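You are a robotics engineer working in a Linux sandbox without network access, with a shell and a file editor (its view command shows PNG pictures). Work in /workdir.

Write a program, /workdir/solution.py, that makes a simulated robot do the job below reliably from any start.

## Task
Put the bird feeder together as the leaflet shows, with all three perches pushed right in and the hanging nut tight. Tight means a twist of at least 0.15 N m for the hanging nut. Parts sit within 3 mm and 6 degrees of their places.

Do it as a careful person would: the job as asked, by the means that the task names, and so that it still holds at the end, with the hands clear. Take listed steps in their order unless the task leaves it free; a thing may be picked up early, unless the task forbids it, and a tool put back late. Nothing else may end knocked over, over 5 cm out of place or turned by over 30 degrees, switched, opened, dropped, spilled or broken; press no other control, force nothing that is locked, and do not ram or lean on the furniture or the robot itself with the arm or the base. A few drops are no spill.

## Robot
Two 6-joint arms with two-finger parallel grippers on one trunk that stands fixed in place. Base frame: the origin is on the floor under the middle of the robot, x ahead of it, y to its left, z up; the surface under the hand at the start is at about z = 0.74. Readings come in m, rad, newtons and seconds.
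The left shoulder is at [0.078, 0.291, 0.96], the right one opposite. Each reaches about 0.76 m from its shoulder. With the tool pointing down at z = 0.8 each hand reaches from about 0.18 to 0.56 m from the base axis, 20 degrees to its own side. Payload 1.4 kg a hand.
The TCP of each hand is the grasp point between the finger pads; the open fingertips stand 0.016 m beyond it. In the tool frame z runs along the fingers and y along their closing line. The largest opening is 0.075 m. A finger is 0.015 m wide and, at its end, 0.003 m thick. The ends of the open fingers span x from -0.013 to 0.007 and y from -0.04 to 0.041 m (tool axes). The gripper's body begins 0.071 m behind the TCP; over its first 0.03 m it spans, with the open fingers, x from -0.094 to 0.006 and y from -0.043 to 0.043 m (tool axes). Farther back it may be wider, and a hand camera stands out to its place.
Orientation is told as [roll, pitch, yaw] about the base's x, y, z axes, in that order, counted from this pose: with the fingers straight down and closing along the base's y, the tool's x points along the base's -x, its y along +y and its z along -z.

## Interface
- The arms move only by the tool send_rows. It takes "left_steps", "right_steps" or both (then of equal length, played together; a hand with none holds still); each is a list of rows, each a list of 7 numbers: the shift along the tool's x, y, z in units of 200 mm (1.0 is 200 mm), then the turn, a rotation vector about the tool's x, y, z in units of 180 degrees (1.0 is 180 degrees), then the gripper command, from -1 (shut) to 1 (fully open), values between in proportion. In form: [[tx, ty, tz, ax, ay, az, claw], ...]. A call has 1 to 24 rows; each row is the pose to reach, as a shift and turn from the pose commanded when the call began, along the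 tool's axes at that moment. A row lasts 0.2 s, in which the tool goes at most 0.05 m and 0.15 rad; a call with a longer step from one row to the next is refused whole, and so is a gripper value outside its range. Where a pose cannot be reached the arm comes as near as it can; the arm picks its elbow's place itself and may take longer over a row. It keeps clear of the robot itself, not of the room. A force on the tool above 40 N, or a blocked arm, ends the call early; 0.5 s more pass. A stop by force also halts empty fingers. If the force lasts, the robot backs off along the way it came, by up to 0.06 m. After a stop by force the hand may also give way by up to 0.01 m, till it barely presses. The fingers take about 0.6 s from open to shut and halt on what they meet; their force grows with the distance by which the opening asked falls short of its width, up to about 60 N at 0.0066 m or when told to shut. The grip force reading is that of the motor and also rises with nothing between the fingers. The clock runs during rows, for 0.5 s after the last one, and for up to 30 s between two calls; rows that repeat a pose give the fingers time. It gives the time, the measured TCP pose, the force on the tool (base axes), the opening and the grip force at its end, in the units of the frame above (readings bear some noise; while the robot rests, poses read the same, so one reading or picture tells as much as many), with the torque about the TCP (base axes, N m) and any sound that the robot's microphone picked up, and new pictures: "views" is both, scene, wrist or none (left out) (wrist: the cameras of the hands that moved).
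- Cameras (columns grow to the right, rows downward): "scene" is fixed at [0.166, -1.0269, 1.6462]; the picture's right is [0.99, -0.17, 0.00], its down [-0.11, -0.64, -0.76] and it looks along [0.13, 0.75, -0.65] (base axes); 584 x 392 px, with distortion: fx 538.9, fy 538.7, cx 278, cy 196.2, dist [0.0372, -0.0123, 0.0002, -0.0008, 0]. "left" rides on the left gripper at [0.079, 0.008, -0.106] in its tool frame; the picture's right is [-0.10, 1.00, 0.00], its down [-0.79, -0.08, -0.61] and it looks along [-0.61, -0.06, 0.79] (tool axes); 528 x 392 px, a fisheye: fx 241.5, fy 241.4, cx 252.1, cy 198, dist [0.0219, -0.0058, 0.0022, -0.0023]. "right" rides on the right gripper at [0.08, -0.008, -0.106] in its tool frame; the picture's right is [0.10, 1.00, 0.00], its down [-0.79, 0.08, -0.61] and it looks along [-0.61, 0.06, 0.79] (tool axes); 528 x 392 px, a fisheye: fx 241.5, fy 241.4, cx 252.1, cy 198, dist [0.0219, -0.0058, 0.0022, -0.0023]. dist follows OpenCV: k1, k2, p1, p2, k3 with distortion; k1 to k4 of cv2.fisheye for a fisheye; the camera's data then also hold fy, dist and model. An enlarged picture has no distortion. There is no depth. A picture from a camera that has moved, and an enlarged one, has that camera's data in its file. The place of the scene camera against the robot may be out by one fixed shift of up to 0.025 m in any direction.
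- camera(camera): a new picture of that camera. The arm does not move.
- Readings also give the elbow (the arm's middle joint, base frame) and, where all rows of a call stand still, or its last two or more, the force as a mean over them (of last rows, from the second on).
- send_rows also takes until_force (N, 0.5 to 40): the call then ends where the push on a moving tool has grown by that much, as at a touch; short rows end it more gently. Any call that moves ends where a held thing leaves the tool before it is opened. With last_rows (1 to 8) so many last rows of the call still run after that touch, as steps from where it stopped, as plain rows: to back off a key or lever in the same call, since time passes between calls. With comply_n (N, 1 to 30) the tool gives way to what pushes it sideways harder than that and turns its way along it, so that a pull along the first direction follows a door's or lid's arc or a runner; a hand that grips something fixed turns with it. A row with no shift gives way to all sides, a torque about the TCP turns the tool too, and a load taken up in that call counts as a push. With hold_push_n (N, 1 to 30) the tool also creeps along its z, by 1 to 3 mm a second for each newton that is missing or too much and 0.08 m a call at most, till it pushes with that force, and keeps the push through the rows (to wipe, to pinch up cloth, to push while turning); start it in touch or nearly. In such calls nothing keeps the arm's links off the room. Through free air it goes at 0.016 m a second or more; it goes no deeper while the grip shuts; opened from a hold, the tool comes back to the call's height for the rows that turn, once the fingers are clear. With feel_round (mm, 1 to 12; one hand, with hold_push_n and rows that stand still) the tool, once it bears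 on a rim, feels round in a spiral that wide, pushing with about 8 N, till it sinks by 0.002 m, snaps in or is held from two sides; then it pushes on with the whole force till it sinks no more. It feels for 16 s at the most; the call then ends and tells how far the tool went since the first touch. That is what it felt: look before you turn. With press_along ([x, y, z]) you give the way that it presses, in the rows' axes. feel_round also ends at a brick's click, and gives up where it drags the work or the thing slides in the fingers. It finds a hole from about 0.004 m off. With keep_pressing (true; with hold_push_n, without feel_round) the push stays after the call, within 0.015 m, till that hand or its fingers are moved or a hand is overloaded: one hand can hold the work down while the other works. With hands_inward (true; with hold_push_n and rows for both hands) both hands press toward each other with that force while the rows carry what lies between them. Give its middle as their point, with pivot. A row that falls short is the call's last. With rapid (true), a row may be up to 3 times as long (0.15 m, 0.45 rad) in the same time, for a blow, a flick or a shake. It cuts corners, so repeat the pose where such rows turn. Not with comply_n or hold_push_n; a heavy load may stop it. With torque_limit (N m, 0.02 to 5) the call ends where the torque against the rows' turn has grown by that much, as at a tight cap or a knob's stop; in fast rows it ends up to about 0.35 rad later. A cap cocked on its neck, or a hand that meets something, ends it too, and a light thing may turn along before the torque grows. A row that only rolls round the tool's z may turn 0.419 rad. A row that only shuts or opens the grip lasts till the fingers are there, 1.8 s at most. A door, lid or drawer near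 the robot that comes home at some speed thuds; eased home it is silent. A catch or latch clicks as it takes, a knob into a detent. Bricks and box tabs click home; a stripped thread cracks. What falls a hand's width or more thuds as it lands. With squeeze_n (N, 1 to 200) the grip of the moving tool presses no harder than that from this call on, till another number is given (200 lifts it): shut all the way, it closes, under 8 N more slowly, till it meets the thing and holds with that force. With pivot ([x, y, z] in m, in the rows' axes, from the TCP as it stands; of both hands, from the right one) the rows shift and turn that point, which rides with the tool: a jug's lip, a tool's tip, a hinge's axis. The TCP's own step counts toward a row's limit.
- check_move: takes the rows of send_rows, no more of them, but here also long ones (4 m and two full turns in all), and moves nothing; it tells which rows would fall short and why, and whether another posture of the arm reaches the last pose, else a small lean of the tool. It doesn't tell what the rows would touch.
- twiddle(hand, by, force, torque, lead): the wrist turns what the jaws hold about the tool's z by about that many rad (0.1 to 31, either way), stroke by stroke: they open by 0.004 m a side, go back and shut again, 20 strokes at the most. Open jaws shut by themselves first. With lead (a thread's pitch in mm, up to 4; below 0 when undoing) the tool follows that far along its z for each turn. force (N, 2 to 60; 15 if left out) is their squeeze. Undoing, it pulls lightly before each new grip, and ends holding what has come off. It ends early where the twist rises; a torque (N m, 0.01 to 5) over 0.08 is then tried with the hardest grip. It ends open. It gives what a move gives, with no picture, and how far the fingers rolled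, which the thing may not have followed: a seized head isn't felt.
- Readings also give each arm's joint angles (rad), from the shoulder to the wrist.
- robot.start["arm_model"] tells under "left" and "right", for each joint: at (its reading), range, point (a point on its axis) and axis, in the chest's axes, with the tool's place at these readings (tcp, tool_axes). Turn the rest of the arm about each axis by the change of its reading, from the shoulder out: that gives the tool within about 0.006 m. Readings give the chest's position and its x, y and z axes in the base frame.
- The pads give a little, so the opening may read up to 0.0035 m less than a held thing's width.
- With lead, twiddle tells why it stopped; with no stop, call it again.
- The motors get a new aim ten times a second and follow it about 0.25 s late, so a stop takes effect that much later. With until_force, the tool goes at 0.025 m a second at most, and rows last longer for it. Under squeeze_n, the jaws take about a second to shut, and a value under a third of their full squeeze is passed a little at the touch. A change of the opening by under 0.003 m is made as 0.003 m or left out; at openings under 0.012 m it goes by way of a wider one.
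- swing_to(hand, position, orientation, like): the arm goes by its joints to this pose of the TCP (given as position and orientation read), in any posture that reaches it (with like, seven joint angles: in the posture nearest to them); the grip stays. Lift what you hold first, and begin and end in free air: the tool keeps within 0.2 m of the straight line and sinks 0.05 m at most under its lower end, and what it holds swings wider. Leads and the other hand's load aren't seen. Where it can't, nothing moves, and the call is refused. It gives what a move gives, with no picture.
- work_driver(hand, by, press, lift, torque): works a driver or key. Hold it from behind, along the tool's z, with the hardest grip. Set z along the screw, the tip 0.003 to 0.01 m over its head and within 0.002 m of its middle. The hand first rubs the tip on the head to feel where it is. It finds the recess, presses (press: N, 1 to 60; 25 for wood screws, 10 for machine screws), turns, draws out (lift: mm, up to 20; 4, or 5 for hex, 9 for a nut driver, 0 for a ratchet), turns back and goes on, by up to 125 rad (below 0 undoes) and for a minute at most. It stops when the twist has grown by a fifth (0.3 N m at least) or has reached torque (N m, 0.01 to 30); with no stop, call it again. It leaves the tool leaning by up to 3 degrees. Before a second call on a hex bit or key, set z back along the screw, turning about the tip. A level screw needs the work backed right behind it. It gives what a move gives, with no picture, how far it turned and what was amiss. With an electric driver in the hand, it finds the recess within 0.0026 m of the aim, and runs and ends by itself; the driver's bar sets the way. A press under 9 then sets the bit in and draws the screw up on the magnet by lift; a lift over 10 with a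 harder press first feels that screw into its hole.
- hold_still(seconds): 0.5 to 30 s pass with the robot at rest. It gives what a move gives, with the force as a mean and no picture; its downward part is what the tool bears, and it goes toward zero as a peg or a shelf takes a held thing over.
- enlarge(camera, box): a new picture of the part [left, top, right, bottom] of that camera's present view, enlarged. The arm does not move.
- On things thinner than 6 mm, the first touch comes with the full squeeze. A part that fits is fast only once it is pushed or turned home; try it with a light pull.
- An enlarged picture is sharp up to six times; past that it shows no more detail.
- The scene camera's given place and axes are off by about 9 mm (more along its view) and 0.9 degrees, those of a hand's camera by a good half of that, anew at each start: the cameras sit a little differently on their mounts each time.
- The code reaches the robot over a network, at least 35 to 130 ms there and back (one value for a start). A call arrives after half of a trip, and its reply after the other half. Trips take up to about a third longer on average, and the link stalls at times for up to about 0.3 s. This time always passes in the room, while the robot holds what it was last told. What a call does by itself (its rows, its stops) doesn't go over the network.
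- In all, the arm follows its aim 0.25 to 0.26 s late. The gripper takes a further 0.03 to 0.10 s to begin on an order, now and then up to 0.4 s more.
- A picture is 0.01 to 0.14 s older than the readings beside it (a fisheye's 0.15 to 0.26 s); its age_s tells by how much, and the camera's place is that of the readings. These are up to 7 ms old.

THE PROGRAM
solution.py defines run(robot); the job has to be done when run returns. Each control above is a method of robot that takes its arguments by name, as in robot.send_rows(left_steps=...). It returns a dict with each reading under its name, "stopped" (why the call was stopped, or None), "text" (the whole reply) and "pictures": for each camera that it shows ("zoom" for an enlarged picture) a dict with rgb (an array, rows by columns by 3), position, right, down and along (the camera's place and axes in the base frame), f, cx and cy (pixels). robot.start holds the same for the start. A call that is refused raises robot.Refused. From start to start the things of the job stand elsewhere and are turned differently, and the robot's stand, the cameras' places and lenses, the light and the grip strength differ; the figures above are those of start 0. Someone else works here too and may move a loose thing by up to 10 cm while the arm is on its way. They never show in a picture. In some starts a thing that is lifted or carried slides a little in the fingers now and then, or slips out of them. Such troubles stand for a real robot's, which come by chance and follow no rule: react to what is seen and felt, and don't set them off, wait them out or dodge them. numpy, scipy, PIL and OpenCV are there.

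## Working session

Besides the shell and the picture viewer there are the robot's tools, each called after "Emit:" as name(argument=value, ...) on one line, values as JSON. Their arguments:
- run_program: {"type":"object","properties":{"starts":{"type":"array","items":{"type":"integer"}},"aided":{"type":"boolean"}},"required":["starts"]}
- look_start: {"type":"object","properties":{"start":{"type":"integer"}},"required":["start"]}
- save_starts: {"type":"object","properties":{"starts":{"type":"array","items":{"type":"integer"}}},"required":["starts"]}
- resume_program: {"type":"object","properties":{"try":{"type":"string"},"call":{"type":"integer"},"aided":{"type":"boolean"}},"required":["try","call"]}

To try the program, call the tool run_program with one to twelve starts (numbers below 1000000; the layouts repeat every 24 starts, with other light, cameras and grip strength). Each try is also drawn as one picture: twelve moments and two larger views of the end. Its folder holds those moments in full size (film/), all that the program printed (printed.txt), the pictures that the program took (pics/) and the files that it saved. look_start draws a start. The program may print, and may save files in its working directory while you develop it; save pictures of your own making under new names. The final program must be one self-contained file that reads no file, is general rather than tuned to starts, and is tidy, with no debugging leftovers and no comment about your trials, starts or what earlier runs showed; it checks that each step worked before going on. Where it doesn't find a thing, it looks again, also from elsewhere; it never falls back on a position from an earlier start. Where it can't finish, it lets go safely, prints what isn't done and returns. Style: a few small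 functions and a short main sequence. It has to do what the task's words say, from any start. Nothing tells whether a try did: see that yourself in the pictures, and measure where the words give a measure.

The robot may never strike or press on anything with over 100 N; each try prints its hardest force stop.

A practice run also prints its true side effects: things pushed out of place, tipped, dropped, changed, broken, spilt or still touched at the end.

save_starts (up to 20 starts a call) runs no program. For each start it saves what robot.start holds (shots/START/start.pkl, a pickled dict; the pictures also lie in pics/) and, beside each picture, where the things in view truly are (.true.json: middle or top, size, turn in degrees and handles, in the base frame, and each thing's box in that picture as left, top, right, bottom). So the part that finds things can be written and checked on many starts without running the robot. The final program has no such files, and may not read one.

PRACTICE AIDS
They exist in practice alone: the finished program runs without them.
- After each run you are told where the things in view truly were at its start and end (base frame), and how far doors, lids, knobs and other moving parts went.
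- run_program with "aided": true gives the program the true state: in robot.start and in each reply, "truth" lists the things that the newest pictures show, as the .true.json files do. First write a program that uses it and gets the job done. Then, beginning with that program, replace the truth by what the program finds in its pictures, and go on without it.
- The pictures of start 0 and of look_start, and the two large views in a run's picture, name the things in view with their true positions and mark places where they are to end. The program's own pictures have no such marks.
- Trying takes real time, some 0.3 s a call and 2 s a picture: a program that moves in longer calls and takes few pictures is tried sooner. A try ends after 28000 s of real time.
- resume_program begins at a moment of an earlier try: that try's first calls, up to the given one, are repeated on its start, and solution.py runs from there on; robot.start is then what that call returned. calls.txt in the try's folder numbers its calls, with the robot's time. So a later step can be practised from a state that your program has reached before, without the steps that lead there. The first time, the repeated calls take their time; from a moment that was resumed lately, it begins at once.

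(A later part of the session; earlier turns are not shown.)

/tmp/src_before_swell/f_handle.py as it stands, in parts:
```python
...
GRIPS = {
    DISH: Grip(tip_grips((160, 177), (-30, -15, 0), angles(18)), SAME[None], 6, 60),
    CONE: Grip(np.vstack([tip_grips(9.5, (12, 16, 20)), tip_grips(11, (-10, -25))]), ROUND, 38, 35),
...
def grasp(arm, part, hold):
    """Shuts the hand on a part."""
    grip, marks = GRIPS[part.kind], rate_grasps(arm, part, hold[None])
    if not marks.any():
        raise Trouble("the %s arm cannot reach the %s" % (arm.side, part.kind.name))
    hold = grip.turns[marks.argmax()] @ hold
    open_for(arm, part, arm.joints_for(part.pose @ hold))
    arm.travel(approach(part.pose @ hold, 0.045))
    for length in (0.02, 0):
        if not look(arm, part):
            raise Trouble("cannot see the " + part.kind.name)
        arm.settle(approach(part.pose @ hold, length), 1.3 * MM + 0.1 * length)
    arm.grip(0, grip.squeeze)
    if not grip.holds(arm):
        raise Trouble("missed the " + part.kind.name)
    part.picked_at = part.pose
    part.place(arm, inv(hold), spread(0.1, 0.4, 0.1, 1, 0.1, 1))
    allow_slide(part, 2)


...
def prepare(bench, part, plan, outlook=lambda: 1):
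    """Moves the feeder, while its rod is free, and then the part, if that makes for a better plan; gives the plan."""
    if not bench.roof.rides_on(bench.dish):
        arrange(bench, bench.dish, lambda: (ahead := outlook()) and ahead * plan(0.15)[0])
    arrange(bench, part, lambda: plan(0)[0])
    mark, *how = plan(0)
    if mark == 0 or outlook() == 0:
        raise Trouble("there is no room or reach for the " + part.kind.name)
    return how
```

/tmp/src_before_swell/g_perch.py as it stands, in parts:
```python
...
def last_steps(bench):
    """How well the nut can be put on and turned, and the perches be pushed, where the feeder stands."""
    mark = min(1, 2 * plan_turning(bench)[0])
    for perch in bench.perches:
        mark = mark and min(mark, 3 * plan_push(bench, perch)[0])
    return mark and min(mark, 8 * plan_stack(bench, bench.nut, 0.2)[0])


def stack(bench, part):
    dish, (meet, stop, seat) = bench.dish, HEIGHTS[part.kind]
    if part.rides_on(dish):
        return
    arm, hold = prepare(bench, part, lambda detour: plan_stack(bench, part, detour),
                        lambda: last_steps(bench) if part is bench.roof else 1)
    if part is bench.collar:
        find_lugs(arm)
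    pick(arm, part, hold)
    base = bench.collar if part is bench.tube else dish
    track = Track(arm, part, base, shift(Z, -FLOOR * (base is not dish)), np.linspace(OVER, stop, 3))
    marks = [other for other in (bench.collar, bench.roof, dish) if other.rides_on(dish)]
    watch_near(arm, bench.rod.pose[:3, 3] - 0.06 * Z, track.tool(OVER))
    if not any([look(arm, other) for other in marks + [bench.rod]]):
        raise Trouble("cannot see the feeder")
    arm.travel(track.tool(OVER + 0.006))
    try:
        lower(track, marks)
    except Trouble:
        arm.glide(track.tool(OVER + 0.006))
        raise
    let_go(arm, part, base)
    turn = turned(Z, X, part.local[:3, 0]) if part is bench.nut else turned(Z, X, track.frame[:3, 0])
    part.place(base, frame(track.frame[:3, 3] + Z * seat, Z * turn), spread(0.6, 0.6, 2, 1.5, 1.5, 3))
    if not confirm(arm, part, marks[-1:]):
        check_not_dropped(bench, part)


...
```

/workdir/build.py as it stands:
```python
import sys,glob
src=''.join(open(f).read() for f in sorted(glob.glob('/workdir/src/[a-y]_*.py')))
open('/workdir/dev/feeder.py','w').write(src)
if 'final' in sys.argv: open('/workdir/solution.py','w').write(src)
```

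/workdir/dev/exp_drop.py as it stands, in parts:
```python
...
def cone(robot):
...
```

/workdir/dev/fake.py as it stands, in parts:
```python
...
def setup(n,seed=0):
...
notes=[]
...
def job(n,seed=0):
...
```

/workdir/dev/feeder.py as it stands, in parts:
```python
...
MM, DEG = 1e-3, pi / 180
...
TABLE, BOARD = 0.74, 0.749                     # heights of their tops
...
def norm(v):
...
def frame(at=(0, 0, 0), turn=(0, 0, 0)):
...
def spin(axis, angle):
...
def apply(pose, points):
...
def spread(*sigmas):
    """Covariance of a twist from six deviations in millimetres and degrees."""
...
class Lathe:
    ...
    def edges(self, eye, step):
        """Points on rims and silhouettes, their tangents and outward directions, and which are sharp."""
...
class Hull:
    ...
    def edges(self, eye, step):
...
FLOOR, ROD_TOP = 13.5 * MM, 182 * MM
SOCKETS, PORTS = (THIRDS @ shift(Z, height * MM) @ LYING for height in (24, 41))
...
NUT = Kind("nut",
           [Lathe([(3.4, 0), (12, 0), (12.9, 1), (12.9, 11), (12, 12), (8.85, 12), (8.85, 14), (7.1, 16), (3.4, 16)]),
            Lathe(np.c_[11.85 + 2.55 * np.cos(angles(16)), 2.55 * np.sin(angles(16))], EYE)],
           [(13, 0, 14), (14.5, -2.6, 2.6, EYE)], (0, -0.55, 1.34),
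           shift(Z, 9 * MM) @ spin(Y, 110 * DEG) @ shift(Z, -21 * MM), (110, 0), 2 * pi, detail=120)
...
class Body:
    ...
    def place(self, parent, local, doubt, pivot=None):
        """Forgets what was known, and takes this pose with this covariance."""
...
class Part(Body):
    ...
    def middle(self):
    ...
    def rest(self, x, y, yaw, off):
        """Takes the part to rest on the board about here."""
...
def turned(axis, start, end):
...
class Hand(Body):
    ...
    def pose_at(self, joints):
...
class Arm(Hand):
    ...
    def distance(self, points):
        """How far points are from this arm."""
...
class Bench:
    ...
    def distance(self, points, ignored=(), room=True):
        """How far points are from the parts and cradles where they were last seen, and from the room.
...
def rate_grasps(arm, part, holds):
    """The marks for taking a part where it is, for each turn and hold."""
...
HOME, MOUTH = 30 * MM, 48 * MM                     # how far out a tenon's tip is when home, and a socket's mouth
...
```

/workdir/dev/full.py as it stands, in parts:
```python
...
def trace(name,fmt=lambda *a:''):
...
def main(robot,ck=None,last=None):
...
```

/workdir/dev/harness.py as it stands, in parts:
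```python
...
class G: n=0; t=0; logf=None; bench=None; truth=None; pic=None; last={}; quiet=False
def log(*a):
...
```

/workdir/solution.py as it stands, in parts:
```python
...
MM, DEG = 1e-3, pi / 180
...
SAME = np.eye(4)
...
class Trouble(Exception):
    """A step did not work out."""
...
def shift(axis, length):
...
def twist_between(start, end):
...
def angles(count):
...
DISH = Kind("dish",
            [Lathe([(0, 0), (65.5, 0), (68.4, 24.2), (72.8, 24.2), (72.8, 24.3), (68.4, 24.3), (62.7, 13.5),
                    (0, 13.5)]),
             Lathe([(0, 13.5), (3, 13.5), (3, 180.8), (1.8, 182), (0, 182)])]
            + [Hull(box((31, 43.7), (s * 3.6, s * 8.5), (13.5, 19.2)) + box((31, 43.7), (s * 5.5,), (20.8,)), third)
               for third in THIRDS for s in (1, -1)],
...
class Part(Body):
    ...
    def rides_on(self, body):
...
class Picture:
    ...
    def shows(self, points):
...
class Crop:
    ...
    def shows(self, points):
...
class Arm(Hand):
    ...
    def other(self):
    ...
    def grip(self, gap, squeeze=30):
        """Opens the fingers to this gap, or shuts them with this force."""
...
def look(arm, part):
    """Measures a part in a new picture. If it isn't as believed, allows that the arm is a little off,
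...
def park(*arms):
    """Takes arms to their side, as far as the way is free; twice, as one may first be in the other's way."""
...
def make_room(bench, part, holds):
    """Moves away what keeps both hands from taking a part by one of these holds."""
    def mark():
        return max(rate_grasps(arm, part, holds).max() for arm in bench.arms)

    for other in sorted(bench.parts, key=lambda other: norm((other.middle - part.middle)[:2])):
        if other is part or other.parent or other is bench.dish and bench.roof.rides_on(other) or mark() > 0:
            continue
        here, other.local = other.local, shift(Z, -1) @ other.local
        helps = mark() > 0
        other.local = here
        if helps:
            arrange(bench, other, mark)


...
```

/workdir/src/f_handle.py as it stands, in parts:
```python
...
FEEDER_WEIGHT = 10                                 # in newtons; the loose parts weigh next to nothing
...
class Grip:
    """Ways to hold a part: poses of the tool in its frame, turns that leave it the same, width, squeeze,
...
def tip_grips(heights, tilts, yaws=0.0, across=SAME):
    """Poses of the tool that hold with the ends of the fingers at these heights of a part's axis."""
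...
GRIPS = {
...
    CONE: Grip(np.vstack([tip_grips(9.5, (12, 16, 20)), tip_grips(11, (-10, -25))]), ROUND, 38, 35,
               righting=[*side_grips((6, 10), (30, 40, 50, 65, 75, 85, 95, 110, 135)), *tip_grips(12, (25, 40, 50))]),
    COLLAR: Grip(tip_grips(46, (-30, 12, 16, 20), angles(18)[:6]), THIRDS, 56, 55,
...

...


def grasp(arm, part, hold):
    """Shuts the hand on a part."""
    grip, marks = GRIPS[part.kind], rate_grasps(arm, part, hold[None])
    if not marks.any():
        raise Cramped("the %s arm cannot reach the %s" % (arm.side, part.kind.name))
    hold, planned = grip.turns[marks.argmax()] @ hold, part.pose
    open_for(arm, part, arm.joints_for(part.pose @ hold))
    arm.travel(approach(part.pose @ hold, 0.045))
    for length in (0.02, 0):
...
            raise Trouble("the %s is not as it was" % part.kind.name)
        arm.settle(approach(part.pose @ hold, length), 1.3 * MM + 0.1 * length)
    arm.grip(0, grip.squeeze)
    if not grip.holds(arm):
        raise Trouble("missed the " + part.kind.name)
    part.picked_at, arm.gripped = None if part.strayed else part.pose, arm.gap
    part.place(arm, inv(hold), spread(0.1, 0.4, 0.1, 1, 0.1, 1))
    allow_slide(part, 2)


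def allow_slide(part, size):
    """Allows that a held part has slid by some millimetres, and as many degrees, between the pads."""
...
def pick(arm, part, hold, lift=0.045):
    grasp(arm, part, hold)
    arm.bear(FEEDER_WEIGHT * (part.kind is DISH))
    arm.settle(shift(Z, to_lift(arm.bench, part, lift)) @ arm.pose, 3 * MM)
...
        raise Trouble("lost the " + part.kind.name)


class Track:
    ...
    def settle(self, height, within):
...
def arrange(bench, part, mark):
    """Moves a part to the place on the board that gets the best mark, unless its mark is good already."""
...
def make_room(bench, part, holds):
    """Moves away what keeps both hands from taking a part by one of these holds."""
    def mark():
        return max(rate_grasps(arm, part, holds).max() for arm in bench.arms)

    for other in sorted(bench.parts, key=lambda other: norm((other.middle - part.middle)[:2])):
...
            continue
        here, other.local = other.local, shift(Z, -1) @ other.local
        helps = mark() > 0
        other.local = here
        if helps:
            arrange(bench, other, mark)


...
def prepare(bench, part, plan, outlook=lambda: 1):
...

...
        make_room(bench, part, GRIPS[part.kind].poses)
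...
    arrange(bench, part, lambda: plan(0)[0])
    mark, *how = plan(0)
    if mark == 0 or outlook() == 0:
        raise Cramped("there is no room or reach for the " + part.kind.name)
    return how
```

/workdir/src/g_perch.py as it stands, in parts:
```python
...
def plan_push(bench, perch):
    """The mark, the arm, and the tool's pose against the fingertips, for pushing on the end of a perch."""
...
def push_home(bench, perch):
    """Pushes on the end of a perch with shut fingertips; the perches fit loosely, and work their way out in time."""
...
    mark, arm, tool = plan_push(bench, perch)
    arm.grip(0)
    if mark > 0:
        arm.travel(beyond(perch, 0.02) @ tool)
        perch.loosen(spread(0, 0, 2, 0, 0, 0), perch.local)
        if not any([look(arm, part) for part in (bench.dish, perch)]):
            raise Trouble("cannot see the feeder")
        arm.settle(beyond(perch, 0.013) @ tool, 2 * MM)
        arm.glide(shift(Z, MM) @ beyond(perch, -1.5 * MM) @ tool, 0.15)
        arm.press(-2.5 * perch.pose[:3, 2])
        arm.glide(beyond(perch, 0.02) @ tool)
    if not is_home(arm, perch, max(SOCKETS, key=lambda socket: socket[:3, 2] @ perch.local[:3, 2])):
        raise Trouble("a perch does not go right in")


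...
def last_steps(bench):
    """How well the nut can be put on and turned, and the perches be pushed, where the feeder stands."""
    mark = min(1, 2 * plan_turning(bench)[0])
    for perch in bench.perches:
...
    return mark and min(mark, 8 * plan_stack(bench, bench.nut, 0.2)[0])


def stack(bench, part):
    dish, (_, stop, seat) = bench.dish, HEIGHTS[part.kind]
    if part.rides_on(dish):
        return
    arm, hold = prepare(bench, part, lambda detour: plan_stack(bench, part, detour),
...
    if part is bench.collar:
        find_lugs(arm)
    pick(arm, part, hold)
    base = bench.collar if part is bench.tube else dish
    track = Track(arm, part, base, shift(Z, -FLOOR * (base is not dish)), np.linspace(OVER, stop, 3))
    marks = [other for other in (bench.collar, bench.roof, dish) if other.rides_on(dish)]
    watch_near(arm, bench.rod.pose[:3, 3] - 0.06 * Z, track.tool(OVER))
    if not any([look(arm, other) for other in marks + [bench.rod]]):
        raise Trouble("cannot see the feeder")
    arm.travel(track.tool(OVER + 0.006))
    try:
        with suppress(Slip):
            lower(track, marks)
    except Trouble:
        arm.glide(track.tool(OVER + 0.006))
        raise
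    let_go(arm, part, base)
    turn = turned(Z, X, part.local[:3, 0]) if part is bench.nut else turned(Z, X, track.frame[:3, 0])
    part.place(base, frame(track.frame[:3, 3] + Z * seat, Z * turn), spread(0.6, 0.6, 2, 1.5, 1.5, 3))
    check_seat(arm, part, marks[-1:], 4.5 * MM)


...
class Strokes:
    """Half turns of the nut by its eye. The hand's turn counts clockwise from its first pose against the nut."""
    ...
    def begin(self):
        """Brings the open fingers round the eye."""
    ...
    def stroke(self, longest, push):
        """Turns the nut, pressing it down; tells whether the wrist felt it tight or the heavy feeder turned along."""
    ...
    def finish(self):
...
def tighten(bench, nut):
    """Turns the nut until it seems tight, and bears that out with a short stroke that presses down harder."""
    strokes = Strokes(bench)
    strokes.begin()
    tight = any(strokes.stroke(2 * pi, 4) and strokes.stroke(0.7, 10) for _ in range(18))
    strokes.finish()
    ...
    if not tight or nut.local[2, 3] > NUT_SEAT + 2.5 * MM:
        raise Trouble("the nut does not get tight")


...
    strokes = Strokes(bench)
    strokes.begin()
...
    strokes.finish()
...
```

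```bash
cd /workdir && python3 - <<'EOF'
import sys; sys.path.insert(0,'dev'); from ed import *
sub('f_handle.py',
'''    DISH: Grip(tip_grips((160, 177), (-30, -15, 0), angles(18)), SAME[None], 6, 60),''',
'''    DISH: Grip(tip_grips((160, 177), (-30, -15, 0), angles(18)), SAME[None], 6, 60,
               makeshift=tip_grips(181.5, (-10, 0), angles(18))),''',
'''    for length in (0.02, 0):
        if not look(arm, part) or abs(twist_between(planned, part.pose)[5]) > 20 * DEG:
''','''    for length in (0.02, 0):
        if not look_roof_too(arm, part) or abs(twist_between(planned, part.pose)[5]) > 20 * DEG:
''',
'''def grasp(arm, part, hold):''','''def look_roof_too(arm, part):
    """Looks at a part, and at the roof if that is on it and so hides much of it; tells whether either shows."""
    return any([look(arm, thing) for thing in [part] + [arm.bench.roof] * (arm.bench.roof.parent is part)])


def grasp(arm, part, hold):''',
'''    if not look(arm, part):
        raise Trouble("lost the "''','''    if not look_roof_too(arm, part):
        raise Trouble("lost the "''',
'''    allow_slide(part, 2)
    look(arm, part)
    arm.settle(shift(Z, 0.009)''','''    allow_slide(part, 2)
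    look_roof_too(arm, part)
    arm.settle(shift(Z, 0.009)''',
'''        if other is part or other.parent or other is bench.dish and bench.roof.rides_on(other) or mark() > 0:
''','''        if other is part or other.parent or mark() > 0:
''',
'''    """Moves the feeder, while its rod is free, and then the part, if that makes for a better plan; gives the plan."""
    make_room(bench, part, GRIPS[part.kind].poses)
    if not bench.roof.rides_on(bench.dish):
        arrange(bench, bench.dish, lambda: (ahead := outlook()) and ahead * plan(0.15)[0])
''','''    """Moves the feeder, and then the part, if that makes for a better plan; gives the plan.
    With its roof on, the feeder can only be held by the very tip of its rod, and is moved only if it has to be."""
    def feeder_mark():
        return (ahead := outlook()) and ahead * plan(0.15)[0]

    roofed = bench.roof.rides_on(bench.dish)
    if not roofed:
        make_room(bench, part, GRIPS[part.kind].poses)
    if not roofed or feeder_mark() == 0:
        arrange(bench, bench.dish, feeder_mark)
''')
sub('g_perch.py',
'''    mark, arm, tool = plan_push(bench, perch)
    arm.grip(0)
''','''    for _ in range(4 * bench.nut.rides_on(bench.dish)):
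        if plan_push(bench, perch)[0] == 0:
            turn_feeder(bench)
    mark, arm, tool = plan_push(bench, perch)
    arm.grip(0)
''',
'''        mark = mark and min(mark, 3 * plan_push(bench, perch)[0])''','''        mark = mark and min(mark, 0.02 + 3 * plan_push(bench, perch)[0])''',
'''lambda: last_steps(bench) if part is bench.roof else 1)''','''lambda: last_steps(bench) if part in (bench.roof, bench.nut) else 1)''',
'''        raise Trouble("the nut does not get tight")
''','''        raise Trouble("the nut does not get tight")


def turn_feeder(bench):
    """Turns the whole feeder a little by its tight nut, taking half of its weight."""
    strokes = Strokes(bench)
    strokes.begin()
    strokes.stroke(0.7, -FEEDER_WEIGHT / 2)
    strokes.finish()
    park(strokes.arm)
''')
EOF
python3 build.py; python3 dev/lint.py; cmp solution.py keep/v2.py && echo same
```

```text
once ['run']
big measure 32
undefined set() 2200 lines
same
```

```bash
cd /workdir && cat >> dev/full.py <<'EOF'
def nut_drops(seed,count=2):
    "drops the nut near the feeder several times, and makes the first final push need a turn"
    d=np.random.default_rng(seed); left=[count]; _stack=F.stack
    def make(r):
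        def f(arm,aims):
            part=next(p for p in arm.held if p.parent is arm)
            if part.kind is not NUT: return None
            P=apply(arm.pose_at(array([arm.joints]+list(aims)))@part.local,part.kind.middle[None])[:,0]
            for j in range(1,len(P)):
                if norm((P[j]-G.bench.dish.middle)[:2])<r and P[j,2]>BOARD+.12: left[0]-=1; return j
        return f
    _pick=F.pick
    def pick(arm,part,*a):
        _pick(arm,part,*a); G.drop=make(d.uniform(.045,.11)) if part.kind is NUT and left[0]>0 else None
    F.pick=pick
    _pp=F.plan_push; n=[2]
    def pp(b,p):
        r=_pp(b,p)
        if G.step==9 and n[0]>0: n[0]-=1; return (0,)+r[1:]
        if G.step>=9: log('   push mark %.2f'%r[0])
        return r
    F.plan_push=pp
trace('turn_feeder')
EOF
cat > dev/wrapper2.py <<'EOF'
import sys; sys.path.insert(0,'/workdir/dev')
import full
def run(robot):
    full.nut_drops(int(abs(robot.start['left_position'][0]*1e4+robot.start['left_force'][0]*70+robot.start['right_force'][2]*10)))
    full.main(robot)
EOF
timeout 560 python3 dev/fake.py 8 9 2>&1 | cut -c1-600
```

```text
8 con:L0.33 col:L0.26 per:L0.25 per:R0.25 [dish>0.47,0.05] per:R0.25 tub:L1.00 [dish>0.36,0.30] roo:L0.75(25s) [nut>0.51,-0.17] nut:R0.38 turn:0.83 | 349 calls 61s
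9 con:L0.41 col:L0.57 per:R0.25 per:L0.25 [dish>0.46,-0.02] per:R0.25 tub:L1.00 [dish>0.28,-0.04] roo:R0.75(30s) nut:R0.37 turn:0.66 | 323 calls 52s
```

```bash
cd /workdir && cat > dev/fake_nut.py <<'EOF'
import sys; sys.path.insert(0,'/workdir/dev')
from fake import *
_steps=F.steps
def run1(n,r,seed):
    d=np.random.default_rng(seed)
    def drop(b,part):
        for _ in range(200):
            a=d.uniform(0,2*pi); p=b.dish.middle[:2]+r*array([np.cos(a),np.sin(a)]); b.nut.rest(*p,d.uniform(0,6.28),1); b.nut.strayed=True
            if r<.06: b.nut.local=shift(Z,FLOOR)@b.nut.local
            if b.distance(apply(b.nut.pose,NUT.skin),[b.nut],False).min()>-.002: break
        notes.append('DROP(%.2f)'%max(rate_grasps(a,b.nut,GRIPS[NUT].righting).max() for a in b.arms))
    F.drop=drop; drop.__name__='drop'
    F.steps=lambda b:_steps(b)[:7]+[(drop,b.nut)]+_steps(b)[7:]
    os.environ['STEPS']='13'; job(n)
for a in sys.argv[2:]: run1(int(a),float(sys.argv[1]),int(a))
EOF
(timeout 560 python3 dev/fake_nut.py 0.086 1 2 3 2>&1 | cut -c1-700) & (timeout 560 python3 dev/fake_nut.py 0.045 4 5 6 2>&1 | cut -c1-700); wait
```

```text
4 con:L0.26 col:L0.44 per:R0.25 per:L0.21 [dish>0.48,0.14] per:R0.25 tub:L1.00 [dish>0.36,-0.06] roo:R0.75(24s) DROP(0.00) [dish>0.42,-0.25] [nut>0.33,-0.11] nut:L0.41 turn:0.77 | 365 calls 59s
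5 [dish>0.28,-0.01] [cone>0.38,0.04] con:R0.41(22s) col:L0.48 per:L0.25 per:R0.20 [dish>0.42,0.22] per:R0.25 tub:L1.00 roo:L0.69 DROP(0.00) [dish>0.29,0.07] [nut>0.46,0.29] nut:L0.37 turn:0.88 | 409 calls 61s
6 con:R0.41 col:L0.21 per:R0.45 per:L0.30 [dish>0.40,0.05] per:R0.46 tub:L1.00 roo:R0.71 DROP(0.00) [dish>0.34,0.24] [nut>0.32,0.08] nut:R0.45 turn:0.86 | 340 calls 41s
1 con:L0.30 [dish>0.32,0.33] col:L0.59 per:L0.22 per:L0.20 [dish>0.49,0.10] per:R0.25 tub:L1.00 [dish>0.36,0.35] roo:L0.75(23s) DROP(0.00) [dish>0.28,0.14] nut:L0.36(24s) turn:0.75 | 363 calls 73s
2 con:L0.38 col:L0.31 per:R0.45 per:L0.26 [dish>0.35,0.06] per:R0.46 tub:L1.00 roo:R0.71 DROP(0.00) [dish>0.38,0.26] nut:L0.38 turn:0.53 | 325 calls 42s
3 con:L0.34 [dish>0.40,0.18] col:L0.59 per:R0.45 per:L0.37 [dish>0.45,0.13] per:R0.45 tub:L1.00 [dish>0.39,0.01] roo:R0.71 DROP(0.00) [dish>0.37,0.23] nut:L0.37 turn:0.79 | 358 calls 73s
```

```bash
cd /workdir && cat > dev/t_nut_in_dish.py <<'EOF'
import sys; sys.path.insert(0,'/workdir/dev')
from fake import *
b=setup(4); d=np.random.default_rng(0); S=spread(1,1,1,1,1,1)
b.dish.rest(.38,.05,0,1)
b.cone.place(b.dish,shift(Z,.0135),S); b.collar.place(b.dish,shift(Z,.0135),S); b.tube.place(b.collar,shift(Z,.05),S)
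for p,s in zip(b.perches,SOCKETS): p.place(b.collar,s@shift(Z,HOME),S)
for c in b.cradles: c.local=shift(Z,-1)
F.park(*b.arms)
def sample():
    while True:
        a,r=d.uniform(0,2*pi),d.uniform(.035,.06)
        loc=frame((r*np.cos(a),r*np.sin(a),FLOOR),Z*d.uniform(0,6.28))@NUT.rest@spin(Z,d.uniform(0,pi)*0)
        b.nut.place(b.dish,loc,S)
        pts=apply(b.nut.pose,np.vstack([s.edges(X,2*MM)[0] for s in NUT.solids]))
        if b.distance(pts,[b.nut],False).min()>-.0015: return loc
for k in range(12):
    b.roof.place(b.dish,shift(Z,.1395),S); b.dish.rest(.38,.05,0,1); loc=sample(); out=[]
    for name,roof in (('roof',shift(Z,.1395)),('noroof',shift(Z,-1))):
        b.roof.local=roof
        for b.slack in (0,.003):
            ms=[]
            for x,y in ((.38,.05),(.3,.2),(.45,-.1)):
                for yaw in angles(8):
                    b.dish.rest(x,y,yaw,1); ms.append(max(rate_grasps(a,b.nut,GRIPS[NUT].righting).max() for a in b.arms))
            out.append('%s/%d: max %.2f share %.2f'%(name,b.slack*1e3,max(ms),np.mean(array(ms)>0)))
    m=apply(loc,NUT.middle); ax=loc[:3,2]
    print('r %.0f bearing %.0f axis-vs-radial %.0f'%(1e3*norm(m[:2]),np.arctan2(m[1],m[0])/DEG%120,turned(Z,m,ax)/DEG),' | '.join(out),flush=True)
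EOF
timeout 500 python3 dev/t_nut_in_dish.py
```

```text
r 47 bearing 33 axis-vs-radial -82 roof/0: max 0.00 share 0.00 | roof/3: max 0.00 share 0.00 | noroof/0: max 0.00 share 0.00 | noroof/3: max 0.00 share 0.00
r 41 bearing 70 axis-vs-radial 90 roof/0: max 0.00 share 0.00 | roof/3: max 0.00 share 0.00 | noroof/0: max 0.00 share 0.00 | noroof/3: max 0.00 share 0.00
r 42 bearing 47 axis-vs-radial -84 roof/0: max 0.00 share 0.00 | roof/3: max 0.00 share 0.00 | noroof/0: max 0.00 share 0.00 | noroof/3: max 0.00 share 0.00
r 45 bearing 97 axis-vs-radial 82 roof/0: max 0.00 share 0.00 | roof/3: max 0.00 share 0.00 | noroof/0: max 0.00 share 0.00 | noroof/3: max 0.00 share 0.00
r 48 bearing 36 axis-vs-radial -86 roof/0: max 0.00 share 0.00 | roof/3: max 0.00 share 0.00 | noroof/0: max 0.00 share 0.00 | noroof/3: max 0.00 share 0.00
r 44 bearing 47 axis-vs-radial 90 roof/0: max 0.00 share 0.00 | roof/3: max 0.00 share 0.00 | noroof/0: max 0.00 share 0.00 | noroof/3: max 0.00 share 0.00
r 48 bearing 81 axis-vs-radial 95 roof/0: max 0.00 share 0.00 | roof/3: max 0.00 share 0.00 | noroof/0: max 0.00 share 0.00 | noroof/3: max 0.00 share 0.00
r 45 bearing 66 axis-vs-radial 98 roof/0: max 0.00 share 0.00 | roof/3: max 0.00 share 0.00 | noroof/0: max 0.00 share 0.00 | noroof/3: max 0.00 share 0.00
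r 43 bearing 49 axis-vs-radial 95 roof/0: max 0.00 share 0.00 | roof/3: max 0.00 share 0.00 | noroof/0: max 0.00 share 0.00 | noroof/3: max 0.00 share 0.00
r 45 bearing 76 axis-vs-radial 82 roof/0: max 0.00 share 0.00 | roof/3: max 0.00 share 0.00 | noroof/0: max 0.00 share 0.00 | noroof/3: max 0.00 share 0.00
r 44 bearing 68 axis-vs-radial -103 roof/0: max 0.00 share 0.00 | roof/3: max 0.00 share 0.00 | noroof/0: max 0.00 share 0.00 | noroof/3: max 0.00 share 0.00
r 45 bearing 30 axis-vs-radial -102 roof/0: max 0.00 share 0.00 | roof/3: max 0.00 share 0.00 | noroof/0: max 0.00 share 0.00 | noroof/3: max 0.00 share 0.00
```

```bash
cd /workdir && cp dev/wrapper2.py solution.py
```

```text
(no output)
```

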